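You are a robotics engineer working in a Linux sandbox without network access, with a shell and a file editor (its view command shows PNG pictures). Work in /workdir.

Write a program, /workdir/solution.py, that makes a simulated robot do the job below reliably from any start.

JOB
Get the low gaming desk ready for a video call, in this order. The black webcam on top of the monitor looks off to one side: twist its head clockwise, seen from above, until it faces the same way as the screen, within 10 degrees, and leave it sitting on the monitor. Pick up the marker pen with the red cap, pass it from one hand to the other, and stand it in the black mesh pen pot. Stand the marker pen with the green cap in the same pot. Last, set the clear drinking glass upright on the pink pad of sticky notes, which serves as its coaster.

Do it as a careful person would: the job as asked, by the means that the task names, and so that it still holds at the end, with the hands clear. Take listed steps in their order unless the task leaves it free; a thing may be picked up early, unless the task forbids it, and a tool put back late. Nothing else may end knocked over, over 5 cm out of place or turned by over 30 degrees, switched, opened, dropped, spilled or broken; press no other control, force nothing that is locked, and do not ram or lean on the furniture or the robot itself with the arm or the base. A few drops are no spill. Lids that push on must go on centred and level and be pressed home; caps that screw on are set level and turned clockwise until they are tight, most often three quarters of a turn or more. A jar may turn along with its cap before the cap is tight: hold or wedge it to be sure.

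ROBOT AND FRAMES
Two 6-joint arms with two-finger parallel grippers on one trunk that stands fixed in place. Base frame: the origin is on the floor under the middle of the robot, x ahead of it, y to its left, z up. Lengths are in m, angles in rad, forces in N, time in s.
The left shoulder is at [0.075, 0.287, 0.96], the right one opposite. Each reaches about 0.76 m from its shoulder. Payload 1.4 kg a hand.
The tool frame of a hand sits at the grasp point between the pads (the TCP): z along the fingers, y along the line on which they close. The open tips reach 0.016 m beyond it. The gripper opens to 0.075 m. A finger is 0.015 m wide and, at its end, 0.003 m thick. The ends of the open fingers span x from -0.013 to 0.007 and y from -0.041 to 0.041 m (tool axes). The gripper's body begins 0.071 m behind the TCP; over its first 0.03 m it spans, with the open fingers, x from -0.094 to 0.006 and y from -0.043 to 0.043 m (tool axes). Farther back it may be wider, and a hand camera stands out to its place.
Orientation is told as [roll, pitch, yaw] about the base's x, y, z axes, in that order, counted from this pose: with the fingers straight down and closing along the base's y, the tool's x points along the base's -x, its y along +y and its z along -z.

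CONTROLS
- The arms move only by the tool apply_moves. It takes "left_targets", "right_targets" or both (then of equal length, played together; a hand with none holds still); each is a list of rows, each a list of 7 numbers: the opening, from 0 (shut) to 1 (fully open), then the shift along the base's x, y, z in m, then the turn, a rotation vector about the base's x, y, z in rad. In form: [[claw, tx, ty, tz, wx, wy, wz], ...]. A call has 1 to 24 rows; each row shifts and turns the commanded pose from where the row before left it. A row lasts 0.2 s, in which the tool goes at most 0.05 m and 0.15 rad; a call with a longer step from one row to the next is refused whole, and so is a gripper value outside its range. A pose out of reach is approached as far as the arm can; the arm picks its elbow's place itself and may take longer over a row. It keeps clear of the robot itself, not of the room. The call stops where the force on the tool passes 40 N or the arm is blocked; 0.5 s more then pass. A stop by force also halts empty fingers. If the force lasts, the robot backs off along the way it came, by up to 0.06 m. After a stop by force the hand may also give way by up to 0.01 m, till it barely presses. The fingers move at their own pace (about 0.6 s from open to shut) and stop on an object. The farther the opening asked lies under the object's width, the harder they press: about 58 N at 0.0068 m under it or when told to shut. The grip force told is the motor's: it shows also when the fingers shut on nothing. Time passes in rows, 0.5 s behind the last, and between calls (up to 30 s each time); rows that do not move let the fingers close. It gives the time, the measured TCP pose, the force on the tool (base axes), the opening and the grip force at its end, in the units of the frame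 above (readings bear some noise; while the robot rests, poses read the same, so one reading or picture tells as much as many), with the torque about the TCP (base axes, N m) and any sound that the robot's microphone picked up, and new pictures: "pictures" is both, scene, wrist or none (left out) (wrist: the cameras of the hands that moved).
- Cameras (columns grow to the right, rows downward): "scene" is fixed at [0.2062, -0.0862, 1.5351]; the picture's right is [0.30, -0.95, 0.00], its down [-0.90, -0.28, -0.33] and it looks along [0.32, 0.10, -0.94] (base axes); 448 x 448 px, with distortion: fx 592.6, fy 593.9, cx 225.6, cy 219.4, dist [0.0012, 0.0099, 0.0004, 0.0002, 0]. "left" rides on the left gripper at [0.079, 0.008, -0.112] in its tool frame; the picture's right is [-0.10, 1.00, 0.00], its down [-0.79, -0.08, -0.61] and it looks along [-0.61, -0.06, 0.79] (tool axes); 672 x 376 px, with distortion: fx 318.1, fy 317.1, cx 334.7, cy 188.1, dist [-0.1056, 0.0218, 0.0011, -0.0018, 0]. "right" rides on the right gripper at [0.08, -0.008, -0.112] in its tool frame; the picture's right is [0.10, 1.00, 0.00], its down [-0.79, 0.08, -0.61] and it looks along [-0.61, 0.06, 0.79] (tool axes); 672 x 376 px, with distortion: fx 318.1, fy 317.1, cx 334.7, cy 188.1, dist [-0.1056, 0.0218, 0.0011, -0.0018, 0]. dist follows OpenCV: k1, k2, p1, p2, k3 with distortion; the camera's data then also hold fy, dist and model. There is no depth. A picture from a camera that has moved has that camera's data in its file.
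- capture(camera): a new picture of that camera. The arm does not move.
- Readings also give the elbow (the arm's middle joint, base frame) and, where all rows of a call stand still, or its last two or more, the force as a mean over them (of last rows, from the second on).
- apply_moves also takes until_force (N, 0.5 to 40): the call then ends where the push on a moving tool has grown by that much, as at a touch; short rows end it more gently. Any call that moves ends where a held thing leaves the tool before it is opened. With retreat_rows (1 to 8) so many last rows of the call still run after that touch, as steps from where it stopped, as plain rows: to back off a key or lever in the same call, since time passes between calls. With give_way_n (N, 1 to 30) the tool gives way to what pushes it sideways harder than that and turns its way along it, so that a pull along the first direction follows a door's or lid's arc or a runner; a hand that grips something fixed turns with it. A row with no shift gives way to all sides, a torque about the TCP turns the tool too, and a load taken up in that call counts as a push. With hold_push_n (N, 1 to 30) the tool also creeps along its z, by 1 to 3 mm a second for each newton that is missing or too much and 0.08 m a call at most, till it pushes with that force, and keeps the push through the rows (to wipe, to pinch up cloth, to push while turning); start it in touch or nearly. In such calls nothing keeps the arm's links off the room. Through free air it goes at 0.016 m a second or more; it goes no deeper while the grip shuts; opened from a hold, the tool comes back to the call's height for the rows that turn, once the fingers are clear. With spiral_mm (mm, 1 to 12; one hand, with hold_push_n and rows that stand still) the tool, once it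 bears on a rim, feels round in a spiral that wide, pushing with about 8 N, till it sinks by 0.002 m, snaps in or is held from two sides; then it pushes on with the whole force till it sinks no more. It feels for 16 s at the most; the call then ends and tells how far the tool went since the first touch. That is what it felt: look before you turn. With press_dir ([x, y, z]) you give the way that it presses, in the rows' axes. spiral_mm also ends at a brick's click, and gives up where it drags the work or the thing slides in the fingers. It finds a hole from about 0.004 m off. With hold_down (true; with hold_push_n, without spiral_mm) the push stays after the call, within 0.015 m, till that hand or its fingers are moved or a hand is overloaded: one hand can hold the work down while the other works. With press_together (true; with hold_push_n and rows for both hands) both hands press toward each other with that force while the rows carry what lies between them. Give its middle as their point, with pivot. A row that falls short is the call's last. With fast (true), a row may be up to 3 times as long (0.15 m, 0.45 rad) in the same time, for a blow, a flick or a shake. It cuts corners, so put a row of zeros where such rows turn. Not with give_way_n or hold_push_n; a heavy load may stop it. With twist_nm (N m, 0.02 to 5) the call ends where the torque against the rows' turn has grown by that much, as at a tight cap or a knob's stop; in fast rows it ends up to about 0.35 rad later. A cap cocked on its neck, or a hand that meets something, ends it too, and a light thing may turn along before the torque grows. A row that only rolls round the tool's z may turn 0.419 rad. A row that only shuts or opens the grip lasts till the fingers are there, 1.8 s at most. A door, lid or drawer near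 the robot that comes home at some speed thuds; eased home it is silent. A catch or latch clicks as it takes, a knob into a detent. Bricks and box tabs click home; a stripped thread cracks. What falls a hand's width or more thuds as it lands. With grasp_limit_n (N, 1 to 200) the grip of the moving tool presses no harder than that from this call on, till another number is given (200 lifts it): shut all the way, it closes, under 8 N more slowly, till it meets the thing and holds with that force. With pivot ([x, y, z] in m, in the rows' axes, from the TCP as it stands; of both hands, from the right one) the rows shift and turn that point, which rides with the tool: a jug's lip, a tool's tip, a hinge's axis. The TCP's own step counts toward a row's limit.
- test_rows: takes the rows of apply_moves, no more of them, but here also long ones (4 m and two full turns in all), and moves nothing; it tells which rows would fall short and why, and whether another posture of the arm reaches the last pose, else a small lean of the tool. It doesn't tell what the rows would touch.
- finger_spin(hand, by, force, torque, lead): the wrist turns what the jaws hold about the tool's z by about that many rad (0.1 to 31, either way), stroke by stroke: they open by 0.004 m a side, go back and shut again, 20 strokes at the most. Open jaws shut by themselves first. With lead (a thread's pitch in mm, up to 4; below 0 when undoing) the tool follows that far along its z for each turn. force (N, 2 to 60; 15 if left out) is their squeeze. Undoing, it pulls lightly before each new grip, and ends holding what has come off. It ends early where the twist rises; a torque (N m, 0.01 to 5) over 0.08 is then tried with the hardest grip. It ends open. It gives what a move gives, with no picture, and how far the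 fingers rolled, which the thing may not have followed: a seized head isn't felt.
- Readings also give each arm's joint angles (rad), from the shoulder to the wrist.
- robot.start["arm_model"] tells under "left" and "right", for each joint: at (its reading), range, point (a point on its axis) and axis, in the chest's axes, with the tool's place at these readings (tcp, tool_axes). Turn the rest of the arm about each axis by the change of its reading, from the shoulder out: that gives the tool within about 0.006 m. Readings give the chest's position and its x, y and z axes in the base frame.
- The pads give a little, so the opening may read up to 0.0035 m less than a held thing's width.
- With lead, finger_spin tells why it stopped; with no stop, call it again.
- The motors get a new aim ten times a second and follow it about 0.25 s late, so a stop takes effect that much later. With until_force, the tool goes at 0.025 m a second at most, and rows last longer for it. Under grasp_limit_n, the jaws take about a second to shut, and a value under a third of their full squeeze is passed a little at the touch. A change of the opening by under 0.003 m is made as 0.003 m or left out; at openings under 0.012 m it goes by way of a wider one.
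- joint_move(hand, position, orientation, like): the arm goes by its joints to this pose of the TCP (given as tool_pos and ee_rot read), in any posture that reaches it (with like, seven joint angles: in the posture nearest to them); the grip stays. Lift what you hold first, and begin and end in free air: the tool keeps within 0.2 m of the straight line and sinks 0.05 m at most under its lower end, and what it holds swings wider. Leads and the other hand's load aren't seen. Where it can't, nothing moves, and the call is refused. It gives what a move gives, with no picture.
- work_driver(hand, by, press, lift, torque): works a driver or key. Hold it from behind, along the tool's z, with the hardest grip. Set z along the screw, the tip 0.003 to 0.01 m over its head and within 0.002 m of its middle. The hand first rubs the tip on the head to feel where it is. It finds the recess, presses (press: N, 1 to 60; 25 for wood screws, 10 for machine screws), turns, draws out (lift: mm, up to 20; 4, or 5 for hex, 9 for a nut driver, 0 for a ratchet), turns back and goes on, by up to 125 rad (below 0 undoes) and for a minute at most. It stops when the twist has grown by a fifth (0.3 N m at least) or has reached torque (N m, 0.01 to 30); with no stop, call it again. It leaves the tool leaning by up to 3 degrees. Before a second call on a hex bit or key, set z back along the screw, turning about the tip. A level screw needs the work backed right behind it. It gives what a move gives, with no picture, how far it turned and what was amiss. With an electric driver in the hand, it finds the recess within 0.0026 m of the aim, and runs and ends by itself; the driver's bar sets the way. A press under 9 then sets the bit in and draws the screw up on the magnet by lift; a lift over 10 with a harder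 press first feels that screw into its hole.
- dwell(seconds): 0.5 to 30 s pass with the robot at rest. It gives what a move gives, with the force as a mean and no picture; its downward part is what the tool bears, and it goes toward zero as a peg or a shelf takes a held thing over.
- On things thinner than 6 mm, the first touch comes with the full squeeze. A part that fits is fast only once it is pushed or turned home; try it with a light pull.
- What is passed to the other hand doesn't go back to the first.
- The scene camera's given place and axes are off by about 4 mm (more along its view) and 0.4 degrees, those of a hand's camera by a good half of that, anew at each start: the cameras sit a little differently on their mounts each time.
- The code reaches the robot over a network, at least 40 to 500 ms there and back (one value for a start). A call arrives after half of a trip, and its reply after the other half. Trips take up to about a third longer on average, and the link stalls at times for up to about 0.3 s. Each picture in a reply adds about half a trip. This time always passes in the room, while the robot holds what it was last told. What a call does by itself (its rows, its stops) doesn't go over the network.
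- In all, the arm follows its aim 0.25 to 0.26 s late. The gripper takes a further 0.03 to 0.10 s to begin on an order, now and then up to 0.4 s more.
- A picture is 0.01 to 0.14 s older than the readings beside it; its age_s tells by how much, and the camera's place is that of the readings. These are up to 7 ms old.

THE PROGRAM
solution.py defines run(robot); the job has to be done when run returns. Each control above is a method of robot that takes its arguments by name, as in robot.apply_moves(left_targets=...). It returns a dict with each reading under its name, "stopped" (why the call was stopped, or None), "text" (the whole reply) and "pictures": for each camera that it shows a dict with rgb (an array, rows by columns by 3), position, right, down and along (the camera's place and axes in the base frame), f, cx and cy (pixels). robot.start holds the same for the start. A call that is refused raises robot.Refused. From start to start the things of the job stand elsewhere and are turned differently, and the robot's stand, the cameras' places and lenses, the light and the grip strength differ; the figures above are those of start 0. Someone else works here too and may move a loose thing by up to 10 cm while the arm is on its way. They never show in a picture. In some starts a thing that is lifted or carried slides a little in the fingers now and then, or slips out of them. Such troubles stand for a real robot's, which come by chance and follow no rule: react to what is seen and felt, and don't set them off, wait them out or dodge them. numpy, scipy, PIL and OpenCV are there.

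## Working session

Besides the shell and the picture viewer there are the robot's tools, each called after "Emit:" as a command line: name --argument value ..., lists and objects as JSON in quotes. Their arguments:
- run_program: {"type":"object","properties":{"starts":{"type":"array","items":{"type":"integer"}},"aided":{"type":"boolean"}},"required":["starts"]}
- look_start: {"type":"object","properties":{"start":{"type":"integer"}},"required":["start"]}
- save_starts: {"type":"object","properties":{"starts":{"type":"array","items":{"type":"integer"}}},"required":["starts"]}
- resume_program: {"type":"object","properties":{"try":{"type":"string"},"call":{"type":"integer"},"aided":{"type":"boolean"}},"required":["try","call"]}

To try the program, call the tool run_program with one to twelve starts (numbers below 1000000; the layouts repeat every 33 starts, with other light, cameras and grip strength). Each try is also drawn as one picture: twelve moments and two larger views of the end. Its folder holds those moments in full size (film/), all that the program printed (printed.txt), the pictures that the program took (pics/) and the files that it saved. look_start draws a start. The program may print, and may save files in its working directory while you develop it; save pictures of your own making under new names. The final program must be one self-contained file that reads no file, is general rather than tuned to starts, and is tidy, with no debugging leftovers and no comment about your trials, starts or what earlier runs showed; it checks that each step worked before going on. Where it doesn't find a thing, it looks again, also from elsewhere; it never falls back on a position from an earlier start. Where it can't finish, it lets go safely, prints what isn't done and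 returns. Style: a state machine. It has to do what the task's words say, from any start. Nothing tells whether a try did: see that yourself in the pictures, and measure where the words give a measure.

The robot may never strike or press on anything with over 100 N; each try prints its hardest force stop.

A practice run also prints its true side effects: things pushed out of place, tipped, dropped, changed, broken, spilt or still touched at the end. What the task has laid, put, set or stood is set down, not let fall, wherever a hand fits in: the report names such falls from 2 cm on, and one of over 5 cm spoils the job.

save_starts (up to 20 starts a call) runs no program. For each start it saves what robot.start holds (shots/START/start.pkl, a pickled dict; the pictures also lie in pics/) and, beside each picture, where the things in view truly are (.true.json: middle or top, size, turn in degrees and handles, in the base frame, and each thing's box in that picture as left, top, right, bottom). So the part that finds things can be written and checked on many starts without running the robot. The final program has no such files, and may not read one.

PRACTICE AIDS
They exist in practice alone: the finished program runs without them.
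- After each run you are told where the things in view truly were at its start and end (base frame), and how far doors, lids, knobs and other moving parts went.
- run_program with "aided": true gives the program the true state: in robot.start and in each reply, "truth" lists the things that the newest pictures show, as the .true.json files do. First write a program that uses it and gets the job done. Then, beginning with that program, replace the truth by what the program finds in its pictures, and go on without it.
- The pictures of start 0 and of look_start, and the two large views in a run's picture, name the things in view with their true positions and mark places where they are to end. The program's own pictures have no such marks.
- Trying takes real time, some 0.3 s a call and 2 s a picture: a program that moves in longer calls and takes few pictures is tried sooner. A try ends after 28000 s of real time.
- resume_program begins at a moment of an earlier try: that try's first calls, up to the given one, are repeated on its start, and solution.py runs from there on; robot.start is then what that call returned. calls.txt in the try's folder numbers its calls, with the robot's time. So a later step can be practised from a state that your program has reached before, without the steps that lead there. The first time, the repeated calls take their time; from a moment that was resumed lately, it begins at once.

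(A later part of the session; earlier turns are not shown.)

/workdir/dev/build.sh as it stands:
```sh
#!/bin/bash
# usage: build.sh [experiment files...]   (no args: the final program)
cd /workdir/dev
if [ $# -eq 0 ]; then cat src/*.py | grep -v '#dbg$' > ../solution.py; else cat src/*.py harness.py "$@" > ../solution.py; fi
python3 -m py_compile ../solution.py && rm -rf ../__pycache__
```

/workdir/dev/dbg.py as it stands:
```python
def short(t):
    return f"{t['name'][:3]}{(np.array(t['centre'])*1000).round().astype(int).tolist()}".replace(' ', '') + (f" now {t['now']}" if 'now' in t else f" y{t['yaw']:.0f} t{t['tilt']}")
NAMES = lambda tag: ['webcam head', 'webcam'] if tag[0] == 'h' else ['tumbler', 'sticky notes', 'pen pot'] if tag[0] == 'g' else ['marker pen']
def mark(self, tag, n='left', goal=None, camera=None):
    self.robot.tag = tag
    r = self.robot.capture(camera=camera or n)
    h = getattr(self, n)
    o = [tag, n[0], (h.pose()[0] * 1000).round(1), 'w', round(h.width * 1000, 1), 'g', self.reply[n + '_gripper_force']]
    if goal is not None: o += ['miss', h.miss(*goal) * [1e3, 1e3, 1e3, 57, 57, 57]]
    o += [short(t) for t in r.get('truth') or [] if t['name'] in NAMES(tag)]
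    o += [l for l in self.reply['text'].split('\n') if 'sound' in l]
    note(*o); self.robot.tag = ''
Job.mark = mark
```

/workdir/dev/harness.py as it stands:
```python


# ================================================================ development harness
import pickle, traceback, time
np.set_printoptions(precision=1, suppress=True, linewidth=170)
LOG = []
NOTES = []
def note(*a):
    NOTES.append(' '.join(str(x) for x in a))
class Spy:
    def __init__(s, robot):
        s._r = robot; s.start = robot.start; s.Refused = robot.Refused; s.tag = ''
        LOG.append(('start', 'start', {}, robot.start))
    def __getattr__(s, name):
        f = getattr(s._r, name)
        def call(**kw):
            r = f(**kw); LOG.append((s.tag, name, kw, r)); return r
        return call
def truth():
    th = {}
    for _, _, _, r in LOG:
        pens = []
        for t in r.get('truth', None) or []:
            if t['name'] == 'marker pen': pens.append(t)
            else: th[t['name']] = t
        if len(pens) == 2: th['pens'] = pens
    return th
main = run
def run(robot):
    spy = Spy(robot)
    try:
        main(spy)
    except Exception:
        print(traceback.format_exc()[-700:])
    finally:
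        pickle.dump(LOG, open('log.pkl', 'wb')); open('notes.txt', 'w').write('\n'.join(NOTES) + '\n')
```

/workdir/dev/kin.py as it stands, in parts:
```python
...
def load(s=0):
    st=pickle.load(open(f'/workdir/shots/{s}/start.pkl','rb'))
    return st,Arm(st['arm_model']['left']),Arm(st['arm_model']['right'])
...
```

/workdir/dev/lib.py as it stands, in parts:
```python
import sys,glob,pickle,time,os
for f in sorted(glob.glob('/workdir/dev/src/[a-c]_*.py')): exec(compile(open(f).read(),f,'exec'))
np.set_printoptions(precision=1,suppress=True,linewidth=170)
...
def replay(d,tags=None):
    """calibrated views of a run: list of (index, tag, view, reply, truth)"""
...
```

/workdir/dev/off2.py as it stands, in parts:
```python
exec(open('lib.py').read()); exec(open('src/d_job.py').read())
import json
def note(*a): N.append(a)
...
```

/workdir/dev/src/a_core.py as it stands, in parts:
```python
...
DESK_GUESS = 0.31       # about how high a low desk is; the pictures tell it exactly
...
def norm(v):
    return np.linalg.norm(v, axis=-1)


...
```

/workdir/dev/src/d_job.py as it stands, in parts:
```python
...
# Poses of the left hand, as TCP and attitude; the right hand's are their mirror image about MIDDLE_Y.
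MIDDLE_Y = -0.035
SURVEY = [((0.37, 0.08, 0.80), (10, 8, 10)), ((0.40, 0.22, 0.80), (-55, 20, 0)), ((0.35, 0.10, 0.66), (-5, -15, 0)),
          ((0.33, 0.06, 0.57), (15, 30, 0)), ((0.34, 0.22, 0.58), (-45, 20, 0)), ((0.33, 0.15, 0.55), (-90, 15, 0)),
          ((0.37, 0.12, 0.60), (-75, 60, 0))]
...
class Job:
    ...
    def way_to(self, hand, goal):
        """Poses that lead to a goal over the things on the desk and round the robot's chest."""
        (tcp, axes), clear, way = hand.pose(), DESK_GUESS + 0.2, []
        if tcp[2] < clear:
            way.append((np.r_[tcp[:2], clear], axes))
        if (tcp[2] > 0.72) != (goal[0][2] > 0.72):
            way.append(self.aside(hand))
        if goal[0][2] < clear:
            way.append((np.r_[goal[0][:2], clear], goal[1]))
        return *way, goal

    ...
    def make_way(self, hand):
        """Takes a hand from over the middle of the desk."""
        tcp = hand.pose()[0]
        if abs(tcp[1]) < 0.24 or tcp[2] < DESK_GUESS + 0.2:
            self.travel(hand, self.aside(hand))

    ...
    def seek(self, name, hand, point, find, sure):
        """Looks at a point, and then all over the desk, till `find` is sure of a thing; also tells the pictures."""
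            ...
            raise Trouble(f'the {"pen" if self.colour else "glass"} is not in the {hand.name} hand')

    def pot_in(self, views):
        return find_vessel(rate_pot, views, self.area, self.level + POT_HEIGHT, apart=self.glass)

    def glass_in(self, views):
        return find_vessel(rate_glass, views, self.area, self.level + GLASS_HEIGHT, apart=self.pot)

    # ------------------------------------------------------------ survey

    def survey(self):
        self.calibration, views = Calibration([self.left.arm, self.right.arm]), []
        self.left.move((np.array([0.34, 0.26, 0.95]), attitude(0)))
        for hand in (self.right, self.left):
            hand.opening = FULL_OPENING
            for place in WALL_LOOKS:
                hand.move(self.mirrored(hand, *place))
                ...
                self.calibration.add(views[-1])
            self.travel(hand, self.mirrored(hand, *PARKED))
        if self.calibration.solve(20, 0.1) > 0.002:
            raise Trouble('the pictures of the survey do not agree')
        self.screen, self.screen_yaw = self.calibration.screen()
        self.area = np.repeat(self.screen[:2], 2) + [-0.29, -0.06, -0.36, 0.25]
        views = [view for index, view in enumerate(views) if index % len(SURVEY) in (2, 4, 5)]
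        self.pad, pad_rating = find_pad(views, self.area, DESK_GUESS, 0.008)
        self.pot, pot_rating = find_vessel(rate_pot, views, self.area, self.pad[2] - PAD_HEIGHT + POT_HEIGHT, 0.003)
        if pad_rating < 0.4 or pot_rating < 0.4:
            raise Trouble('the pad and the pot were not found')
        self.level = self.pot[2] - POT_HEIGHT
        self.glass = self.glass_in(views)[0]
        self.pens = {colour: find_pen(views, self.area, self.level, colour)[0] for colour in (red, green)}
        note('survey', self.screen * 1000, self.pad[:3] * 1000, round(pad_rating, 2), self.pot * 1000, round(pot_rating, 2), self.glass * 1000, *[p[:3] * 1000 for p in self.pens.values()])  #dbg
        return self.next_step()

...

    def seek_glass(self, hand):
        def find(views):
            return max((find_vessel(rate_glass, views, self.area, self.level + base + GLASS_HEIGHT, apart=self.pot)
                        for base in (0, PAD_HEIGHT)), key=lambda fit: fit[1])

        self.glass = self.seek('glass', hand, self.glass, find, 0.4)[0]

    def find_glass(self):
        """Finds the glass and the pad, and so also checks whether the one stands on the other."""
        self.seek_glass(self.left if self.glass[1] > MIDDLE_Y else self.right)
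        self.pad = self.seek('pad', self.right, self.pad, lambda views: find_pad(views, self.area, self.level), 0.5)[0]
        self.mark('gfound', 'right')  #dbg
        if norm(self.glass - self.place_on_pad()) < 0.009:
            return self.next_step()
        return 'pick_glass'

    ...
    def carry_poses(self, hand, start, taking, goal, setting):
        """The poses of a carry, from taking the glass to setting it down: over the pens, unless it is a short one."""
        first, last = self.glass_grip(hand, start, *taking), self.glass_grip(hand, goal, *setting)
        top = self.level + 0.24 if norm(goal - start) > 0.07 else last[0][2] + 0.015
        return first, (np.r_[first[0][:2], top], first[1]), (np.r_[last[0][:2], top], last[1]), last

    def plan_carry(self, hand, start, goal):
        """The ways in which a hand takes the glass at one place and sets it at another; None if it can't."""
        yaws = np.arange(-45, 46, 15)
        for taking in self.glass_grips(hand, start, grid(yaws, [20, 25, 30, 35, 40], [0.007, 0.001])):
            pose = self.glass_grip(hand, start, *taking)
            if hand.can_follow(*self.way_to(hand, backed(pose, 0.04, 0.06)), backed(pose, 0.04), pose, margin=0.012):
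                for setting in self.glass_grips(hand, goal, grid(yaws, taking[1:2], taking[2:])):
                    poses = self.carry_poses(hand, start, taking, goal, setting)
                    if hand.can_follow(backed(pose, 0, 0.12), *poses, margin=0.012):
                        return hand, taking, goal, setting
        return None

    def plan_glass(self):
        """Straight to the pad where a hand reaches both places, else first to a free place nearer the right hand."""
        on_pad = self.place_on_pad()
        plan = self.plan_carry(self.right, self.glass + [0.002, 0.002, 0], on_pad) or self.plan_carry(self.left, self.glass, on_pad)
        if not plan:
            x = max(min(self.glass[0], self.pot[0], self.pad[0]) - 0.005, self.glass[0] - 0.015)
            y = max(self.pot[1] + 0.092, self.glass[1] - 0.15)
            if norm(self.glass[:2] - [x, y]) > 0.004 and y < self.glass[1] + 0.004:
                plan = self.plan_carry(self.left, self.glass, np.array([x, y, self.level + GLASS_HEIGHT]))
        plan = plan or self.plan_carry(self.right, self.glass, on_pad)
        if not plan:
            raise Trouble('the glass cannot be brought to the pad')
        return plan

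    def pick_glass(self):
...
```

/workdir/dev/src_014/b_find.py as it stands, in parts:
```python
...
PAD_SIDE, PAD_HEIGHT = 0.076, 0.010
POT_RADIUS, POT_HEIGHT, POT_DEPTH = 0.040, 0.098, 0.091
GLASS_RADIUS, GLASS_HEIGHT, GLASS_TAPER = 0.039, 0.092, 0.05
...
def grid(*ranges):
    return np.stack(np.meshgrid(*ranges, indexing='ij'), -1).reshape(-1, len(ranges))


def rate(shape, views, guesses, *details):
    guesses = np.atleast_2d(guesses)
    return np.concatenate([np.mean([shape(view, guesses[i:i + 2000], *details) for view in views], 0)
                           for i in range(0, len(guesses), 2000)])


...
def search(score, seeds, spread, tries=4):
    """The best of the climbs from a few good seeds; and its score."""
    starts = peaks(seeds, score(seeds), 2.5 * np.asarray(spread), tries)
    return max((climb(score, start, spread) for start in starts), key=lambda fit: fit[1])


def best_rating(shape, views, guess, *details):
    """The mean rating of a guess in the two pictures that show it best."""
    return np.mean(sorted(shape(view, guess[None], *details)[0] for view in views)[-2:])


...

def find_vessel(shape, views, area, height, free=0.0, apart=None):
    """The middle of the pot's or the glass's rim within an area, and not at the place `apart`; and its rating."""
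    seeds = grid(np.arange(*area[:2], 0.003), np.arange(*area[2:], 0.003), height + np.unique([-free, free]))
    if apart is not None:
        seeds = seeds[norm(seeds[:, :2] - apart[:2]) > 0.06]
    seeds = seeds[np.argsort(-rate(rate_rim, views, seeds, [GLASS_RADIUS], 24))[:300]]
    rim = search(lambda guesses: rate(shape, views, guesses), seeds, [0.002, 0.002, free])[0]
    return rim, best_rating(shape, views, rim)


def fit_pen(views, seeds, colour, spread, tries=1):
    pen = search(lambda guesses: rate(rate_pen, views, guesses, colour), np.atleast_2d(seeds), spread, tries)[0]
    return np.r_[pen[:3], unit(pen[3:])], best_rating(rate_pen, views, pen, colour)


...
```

View /workdir/dev/a.png

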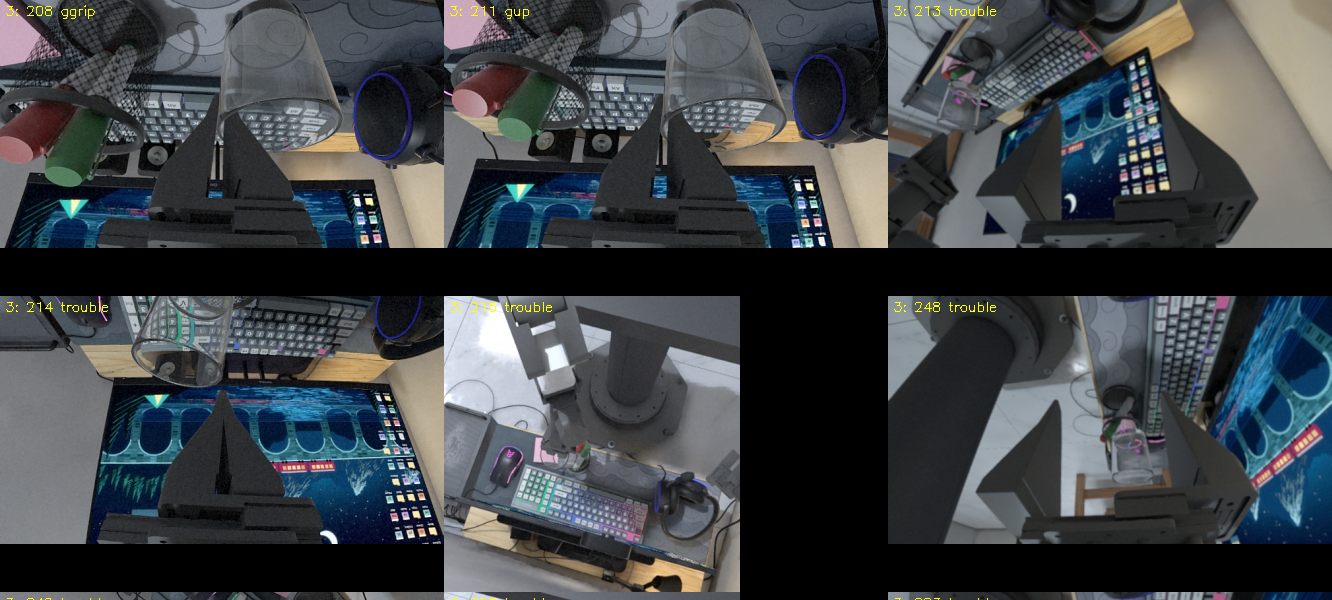

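```bash
cd /workdir/dev; sed -n 207,214p ../runs/015_start3/calls.txt | cut -c1-150; python3 - <<'E'
import pickle,numpy as np
np.set_printoptions(precision=1,suppress=True,linewidth=200)
log=pickle.load(open('/workdir/runs/015_start3/log.pkl','rb'))
tag,name,kw,r=log[212]; rows=np.array(kw['right_targets']); print((rows[:,1:4]*1e3).T); print(r['text'][-700:])
open('x5.py','w').write('''
ROWS=%r
def main(robot):
    rows=ROWS+[ROWS[-1]]*8
    for i in range(0,len(rows),3):
        r=robot.apply_moves(right_targets=rows[i:i+3],pictures='wrist')
        t=[t for t in r['truth'] if t['name']=='tumbler']
        p=np.array(r['right_tool_pos'])
        note(i,p*1e3,r['right_width'],r['right_gripper_force'],r['right_wrist_force'],r['stopped'],*[((np.array(t['centre'])-p)*1e3,t['tilt']) for t in t])
        if r['stopped']: break
'''%rows.tolist())
E
./build.sh dbg.py x5.py
```

```text
207 358.9 s apply_moves
208 359.0 s capture
209 360.2 s apply_moves
210 362.2 s apply_moves
211 362.2 s capture
212 367.4 s apply_moves
213 367.4 s capture
214 367.5 s capture
[[  1.6  -0.2  -0.4  -0.4  -0.3  -0.3  -0.3  -1.8  -0.3  -0.3  -0.3  -0.3  -0.6  -0.6  -0.6  -0.6  -0.6  -0.6  -0.5  -0.5  -0.5  -0.5]
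 [  1.7  -0.3  -0.4  -0.4  -0.4  -0.4  -0.4  -2.   -0.4  -0.3  -0.3  -0.3  -7.2 -12.3 -12.3 -12.3 -12.3 -12.3 -12.4 -12.4 -12.4 -12.4]
 [  5.    7.9  11.9  11.9  11.9  11.9  11.9  11.3  11.9  11.9  11.9  11.9   2.   -0.5  -0.5  -0.5  -0.4  -0.4  -0.4  -0.4  -0.4  -0.3]]
_gripper_force: 0.0
left_joint angles: [0.01, 0.768, 0.0, 2.4, -0.386, 1.381, -0.525]
left_elbow: [0.2629, 0.2979, 1.1499]
right_tool_pos: [0.3508, -0.1022, 0.5546]
right_ee_rot: [0.119, -0.455, -0.042]
right_wrist_force: [1.4, 1.1, -1.5]
right_wrist_torque: [-0.02, 0.03, 0.08]
right_width: 0.0
right_gripper_force: 9.8
right_joint angles: [0.611, 1.258, 0.0, 2.08, -0.639, 1.742, 0.585]
right_elbow: [0.2819, -0.145, 1.041]
right joints allow a turn about the tool's z of: [1.396, -2.793]
chest position: [-0.0001, -0.0001, 0.96]
chest axes: [[1.0, 0.0, 0.0], [0.0, 1.0, 0.0], [0.0, 0.0, 1.0]]
stopped in row 22 (right hand): the held thing left the tool; the commanded pose is now the measured one
```

Emit:
resume_program --try "015_start3" --call 211 --aided true

```text
start 3: the program ran to its end; ended at 372 s after 7 calls; force stops 0; side effects: none; picture: runs/016_start3/film.png
truly, at the start (base frame, m): webcam head middle [0.563, 0.046, 0.739], turned to 40.0 degrees (shut -60.0, open 60.0); marker pen middle [0.343, 0.04, 0.409], turned -90.0 degrees; pen pot middle [0.355, -0.088, 0.357], turned 0.0 degrees; marker pen middle [0.367, 0.04, 0.409], turned -90.0 degrees; tumbler middle [0.355, 0.04, 0.354], turned -90.0 degrees; sticky notes middle [0.349, -0.187, 0.313], turned 102.0 degrees; webcam middle [0.569, 0.046, 0.695], turned -90.0 degrees
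truly, at the end (base frame, m): webcam head middle [0.563, 0.044, 0.739], turned to 0.0 degrees (shut -60.0, open 60.0); marker pen middle [0.35, -0.085, 0.374], turned 139.0 degrees; pen pot middle [0.353, -0.09, 0.357], turned -1.0 degrees; marker pen middle [0.362, -0.072, 0.377], turned 138.0 degrees; tumbler middle [0.362, -0.11, 0.452], turned -79.0 degrees; sticky notes middle [0.349, -0.187, 0.313], turned 102.0 degrees; monitor screen middle [0.561, -0.011, 0.524], turned to -0.2 degrees (shut -4.0, open 15.0); second control key middle [0.429, -0.094, 0.332], slid to -0.0 (shut 0.0, open 0.004); function key middle [0.43, -0.068, 0.332], slid to -0.0 (shut 0.0, open 0.004); back arrow key middle [0.429, -0.121, 0.332], slid to -0.0 (shut 0.0, open 0.004); down arrow key middle [0.428, -0.14, 0.332], slid to -0.0 (shut 0.0, open 0.004); second alt key middle [0.43, -0.045, 0.332], slid to -0.0 (shut 0.0, open 0.004); second shift key middle [0.448, -0.101, 0.333], slid to -0.0 (shut 0.0, open 0.004); slash key middle [0.448, -0.066, 0.333], slid to -0.0 (shut 0.0, open 0.004); forward arrow key middle [0.428, -0.159, 0.332], slid to -0.0 (shut 0.0, open 0.004); full stop key middle [0.449, -0.047, 0.333], slid to -0.0 (shut 0.0, open 0.004)
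truly, parts that move: webcam head turns from -60 (shut) to 60 (open) degrees: 40 at the start, 0 to 40 on the way, 0 at the end; monitor screen turns from -4 (shut) to 15 (open) degrees: -0 at the start, -0.2 to -0 on the way, -0.2 at the end; keypad zero key slides from 0 (shut) to 4 (open) mm: -0 at the start, -0 to -0 on the way, -0 at the end; forward arrow key slides from 0 (shut) to 4 (open) mm: -0 at the start, -0 to -0 on the way, -0 at the end; decimal key slides from 0 (shut) to 4 (open) mm: -0 at the start, -0 to -0 on the way, -0 at the end; down arrow key slides from 0 (shut) to 4 (open) mm: -0 at the start, -0 to -0 on the way, -0 at the end; back arrow key slides from 0 (shut) to 4 (open) mm: -0 at the start, -0 to -0 on the way, -0 at the end; keypad one key slides from 0 (shut) to 4 (open) mm: -0 at the start, -0 to -0 on the way, -0 at the end
```

```bash
cd /workdir/runs; cat 016*/notes.txt
```

```text
0 [350.4   6.2 440.4] 0.0051 31.9 [1.6, 2.0, -8.3] None (array([  6.6,  36.8, -37.4]), 2)
3 [350.5   6.  476. ] 0.0051 32.4 [2.5, 3.9, -11.2] None (array([  6.5,  37. , -37. ]), 2)
6 [350.1   5.3 510.4] 0.0051 31.7 [1.6, 1.8, -6.5] None (array([  5.9,  37.7, -37.4]), 2)
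9 [350.7   7.  546.7] 0.0051 32.0 [1.9, 2.3, -6.8] None (array([  7.3,  37. , -36.7]), 2)
12 [346.4 -26.9 549.2] 0.0051 31.5 [1.9, 2.5, -8.1] None (array([  6.6,  37.9, -37.2]), 2)
15 [344.6 -62.7 548.1] 0.0051 31.9 [1.5, 1.1, -6.7] None (array([  6.4,  37.7, -37.1]), 2)
18 [350.  -91.6 552.9] 0.0 20.0 [0.5, 0.1, 0.6] stopped in row 3 (right hand): the held thing left the tool; the commanded pose is now the measured one (array([  12. ,  -18.4, -100.9]), 0)
```

```bash
cd /workdir/dev; python3 - <<'E'
import pickle,collections,re
for s in (2,7,10):
    log=pickle.load(open(f'/workdir/runs/015_start{s}/log.pkl','rb'))
    c=collections.Counter()
    for i,(tag,name,kw,r) in enumerate(log):
        if name=='test_rows' and 'short' in r['text']:
            (k,rows),=kw.items(); c[(i//50*50,k[0],len(rows),re.sub(r'short by.*','',r['text'].split('short: ')[1])[:90])]+=1
    print(s); [print('  ',k,v) for k,v in c.items()]
E
grep -h -A1 '^way\|^check\|^hold' ../runs/015*/notes.txt | grep '^way\|^check \|^hold' | cut -c1-150
```

```text
2
7
10
   (200, 'r', 4, "row 4 (row 4: the arm would meet the robot's body; ") 2
hold [ -2.1   0.    8.8 -63.8] -> [ -3.6  -0.4   8.8 -65. ] [0.5, 0.34, 0.69]
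way [-15.  17.  12.  -3.] room [53.6, 16.9, 16.2, 16.8, 11.4, 8.9]
hold [   9.5    0.    45.9 -165.6] -> [   9.9   -1.3   46.8 -165.9] [0.66, 0.74]
way [-15.  17.  12.  -3.] room [53.6, 16.9, 16.2, 16.8, 11.4, 9.5]
check [334.3 -51.2 409.6] 0.53 [ 317.3  -51.   385.5 -301.3  112.   946.9] 0.8 1.0
hold [ -1.    0.    8.  -63.2] -> [ -2.3  -0.6   7.8 -65.5] [0.46, 0.32, 0.63]
way [-15.  11.  12.  18.] room [24.7, 12.5, 9.7, 7.9, 7.1, 6.9]
hold [  14.9    0.    46.4 -164.4] -> [  16.2   -1.3   45.7 -164.5] [0.64, 0.67]
way [-15.  11.  12.  18.] room [24.7, 12.5, 9.7, 7.9, 7.1, 6.9]
check [333.5 -51.2 409.6] 0.56 [ 322.6  -39.   384.4 -223.5  289.   930.9] 0.64 0.92
hold [ -2.8   0.    8.8 -63.9] -> [ -3.7  -0.9   9.2 -64.8] [0.4, 0.39, 0.77]
way [ 0. 17. 12. -6.] room [53.6, 16.4, 15.1, 15.7, 10.8, 8.9]
hold [  12.4    0.    45.7 -165. ] -> [  12.4   -0.9   44.8 -164.6] [0.6, 0.74]
way [ 0. 17. 12. -6.] room [53.6, 16.4, 15.1, 15.7, 10.8, 8.7]
check [383.4 -32.8 406.5] 0.51 [ 370.4  -39.7  381.7 -347.2  -60.2  935.9] 0.68 0.88
hold [ -2.3   0.    8.3 -63.4] -> [ -4.8  -0.2   9.5 -65.4] [0.41, 0.34, 0.71]
way [ 0. 11. 12. 21.] room [31.1, 14.5, 6.7, 6.9, 6.0, 5.1]
hold [  12.3    0.    45.4 -164.8] -> [  12.9   -1.    47.  -165.1] [0.6, 0.68]
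way [ 0. 11. 12. 21.] room [31.1, 14.5, 6.7, 6.9, 6.0, 5.1]
check [384.  -32.5 406.5] 0.51 [ 368.6  -25.4  382.2 -324.7  -74.6  942.9] 0.68 0.74
hold [ -1.1   0.    8.8 -62.5] -> [ -4.   -0.2   9.8 -65.5] [0.39, 0.32, 0.8]
way [-15.  17.  12.  -3.] room [53.6, 16.9, 16.2, 16.8, 11.4, 9.6]
hold [  10.8    0.    44.9 -164.9] -> [  11.    -2.5   48.8 -165.5] [0.64, 0.74]
way [-15.  17.  12.  -6.] room [53.6, 16.4, 15.1, 15.7, 10.8, 8.9]
check [342.2 -86.3 405.9] 0.55 [ 326.2  -90.   380.3 -354.4  138.4  924.8] 0.73 1.0
hold [ -1.9   0.    7.7 -62.1] -> [ -4.1   0.4   9.9 -65.4] [0.4, 0.33, 0.7]
way [-15.  11.  16.  15.] room [29.3, 16.1, 12.2, 8.9, 7.8, 7.4]
hold [  12.6    0.    43.9 -165.1] -> [  13.4   -1.1   46.2 -165.2] [0.57, 0.63]
way [-15.  11.  16.  15.] room [29.3, 16.1, 12.2, 8.9, 7.8, 7.5]
check [341.1 -86.6 405.9] 0.53 [ 334.7  -68.3  380.2 -365.7  113.9  923.7] 0.6 1.0
hold [ -3.1   0.    7.8 -64. ] -> [ -3.8   0.3   7.8 -65.2] [0.5, 0.26, 0.74]
way [ 0. 11. 20. -9.] room [58.7, 24.6, 17.5, 14.3, 10.6, 7.9]
hold [  10.6    0.    47.6 -165. ] -> [  12.3   -1.2   48.6 -166.9] [0.57, 0.74]
way [-15.  11.  16. -12.] room [56.9, 21.7, 15.8, 14.4, 11.8, 9.6]
check [263.2 -38.2 410.1] 0.57 [ 250.3  -38.3  382.8 -362.5  240.5  900.4] 0.82 1.0
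hold [ -0.3   0.    8.  -63.1] -> [ -2.2   0.2   9.  -65.2] [0.43, 0.28, 0.65]
way [-30.  11.  20.  15.] room [33.6, 18.8, 12.1, 7.4, 5.4, 4.7]
hold [  12.5    0.    46.  -165.1] -> [  10.6   -1.5   47.9 -165.6] [0.58, 0.73]
way [-30.  11.  20.  15.] room [33.6, 18.8, 12.1, 7.4, 5.4, 4.7]
check [262.6 -37.7 410.1] 0.55 [ 260.7  -20.6  383.2 -324.5  274.8  905.1] 0.6 0.99
```

```bash
cd /workdir/dev; cat > ed.py <<'E'
class Ed:
    def __init__(s,f): s.f='/workdir/dev/src/'+f; s.s=open(s.f).read()
    def sub(s,a,b):
        assert s.s.count(a)==1,(a,s.s.count(a)); s.s=s.s.replace(a,b); s.save()
    def between(s,a,b,new):
        assert s.s.count(a)==1,(a,s.s.count(a)); i=s.s.index(a); j=s.s.index(b,i) if b else len(s.s); s.s=s.s[:i]+new+s.s[j:]; s.save()
    def save(s): open(s.f,'w').write(s.s)
A,B,C,D=Ed('a_core.py'),Ed('b_find.py'),Ed('c_move.py'),Ed('d_job.py')
E
python3 - <<'E'
exec(open('ed.py').read())
B.between("def find_vessel(","def fit_pen(",'''def find_vessel(shape, views, area, heights, free=0.0, apart=None):
    """The middle of the pot's or the glass's rim within an area, and not at the place `apart`; and its rating."""
    seeds = grid(np.arange(*area[:2], 0.003), np.arange(*area[2:], 0.003), heights)
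    if apart is not None:
        seeds = seeds[norm(seeds - apart) > 0.06]
    seeds = seeds[np.argsort(-rate(rate_rim, views, seeds, [GLASS_RADIUS], 24))[:300]]
    rim = search(lambda guesses: rate(shape, views, guesses), seeds, [0.002, 0.002, free])[0]
    return rim, best_rating(shape, views, rim)


def find_glass(views, area, level, pot):
    """The glass on the desk or on the pad, else on top of something higher; and its rating."""
    fits = [find_vessel(rate_glass, views, area, level + GLASS_HEIGHT + base, apart=pot) for base in (0, PAD_HEIGHT)]
    if max(rating for _, rating in fits) < 0.4:
        fits.append(find_vessel(rate_glass, views, area, level + GLASS_HEIGHT + np.arange(0.016, 0.11, 0.005), 0.002, pot))
    return max(fits, key=lambda fit: fit[1])


''')
D.sub("self.pad[2] - PAD_HEIGHT + POT_HEIGHT, 0.003)","self.pad[2] - PAD_HEIGHT + POT_HEIGHT + np.array([-0.003, 0.003]), 0.003)")
D.sub("        self.pot, pot_rating = find_vessel(rate_pot, views, self.area, self.pad[2] - PAD_HEIGHT + POT_HEIGHT + np.array([-0.003, 0.003]), 0.003)\n",
"        rim = self.pad[2] - PAD_HEIGHT + POT_HEIGHT\n        self.pot, pot_rating = find_vessel(rate_pot, views, self.area, [rim - 0.003, rim + 0.003], 0.003)\n")
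D.between("    def glass_in(","    # ------------------------------------------------------------ survey","")
D.sub("self.glass = self.glass_in(views)[0]","self.glass = find_vessel(rate_glass, views, self.area, self.level + GLASS_HEIGHT, apart=self.pot)[0]")
D.between("    def seek_glass(","    def find_glass(","")
D.sub("        self.seek_glass(self.left if self.glass[1] > MIDDLE_Y else self.right)\n",
"""        hand = self.left if self.glass[1] > MIDDLE_Y else self.right
        self.glass = self.seek('glass', hand, self.glass, lambda views: find_glass(views, self.area, self.level, self.pot), 0.4)[0]
""")
D.sub("DESK_GUESS + 0.2, []","CLEAR_HEIGHT, []")
D.sub("tcp[2] < DESK_GUESS + 0.2:","tcp[2] < CLEAR_HEIGHT:")
D.sub("MIDDLE_Y = -0.035\n","MIDDLE_Y = -0.035\nCLEAR_HEIGHT = DESK_GUESS + 0.22      # a hand this high passes over all that is loose on the desk\n")
D.sub("        top = self.level + 0.24 if norm(goal - start) > 0.07 else last[0][2] + 0.015\n",
      "        top = max(self.level + 0.24 * (norm(goal - start) > 0.07), first[0][2] + 0.02, last[0][2] + 0.02)\n")
D.sub("grid(yaws, [20, 25, 30, 35, 40], [0.007, 0.001])","grid(yaws, np.arange(10, 41, 5), [0.007, 0.001])")
D.between("        if not plan:\n            x = max(","        plan = plan or self.plan_carry(self.right, self.glass, on_pad)",'''        if not plan:
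            y = max(self.pot[1] + 0.092, self.glass[1] - 0.15)
            nearest = min(self.glass[0], self.pot[0], self.pad[0]) - 0.005
            for x in np.linspace(self.glass[0], max(nearest, self.glass[0] - 0.015), 3):
                place = np.array([x, y, self.level + GLASS_HEIGHT])
                if self.plan_carry(self.right, place + [0.004, 0.004, 0], on_pad):
                    break
            if norm(self.glass - place) > 0.004 and y < self.glass[1] + 0.004:
                plan = self.plan_carry(self.left, self.glass, place)
''')
E
./build.sh dbg.py; python3 - <<'E'
import os; os.chdir('/workdir/dev')
exec(open('lib.py').read())
out,arms,cal=replay('015_start3')
vs=[o for o in out if 215<o[0]<247]
area=np.array([0.24,0.47,-0.37,0.24]); pot=np.array([0.3411,-0.0866,0.4059])
for k in range(2,len(vs)+1):
    t=time.time(); g,r=find_glass([o[2] for o in vs[:k]][-3:],area,0.3079,pot); print(k,vs[k-1][2].arm.name,g*1e3,round(r,2),round(time.time()-t))
E
```

```text
2 left [ 357.1 -114.5  499.9] 0.38 3
3 left [ 356.1 -113.4  501. ] 0.54 4
4 right [ 355.8 -113.   500.9] 0.63 4
5 right [ 355.7 -113.   501. ] 0.63 4
6 right [ 355.9 -113.1  501.3] 0.69 4
7 left [ 356.4 -112.5  501. ] 0.64 4
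8 left [ 356.6 -112.6  501.1] 0.61 3
```

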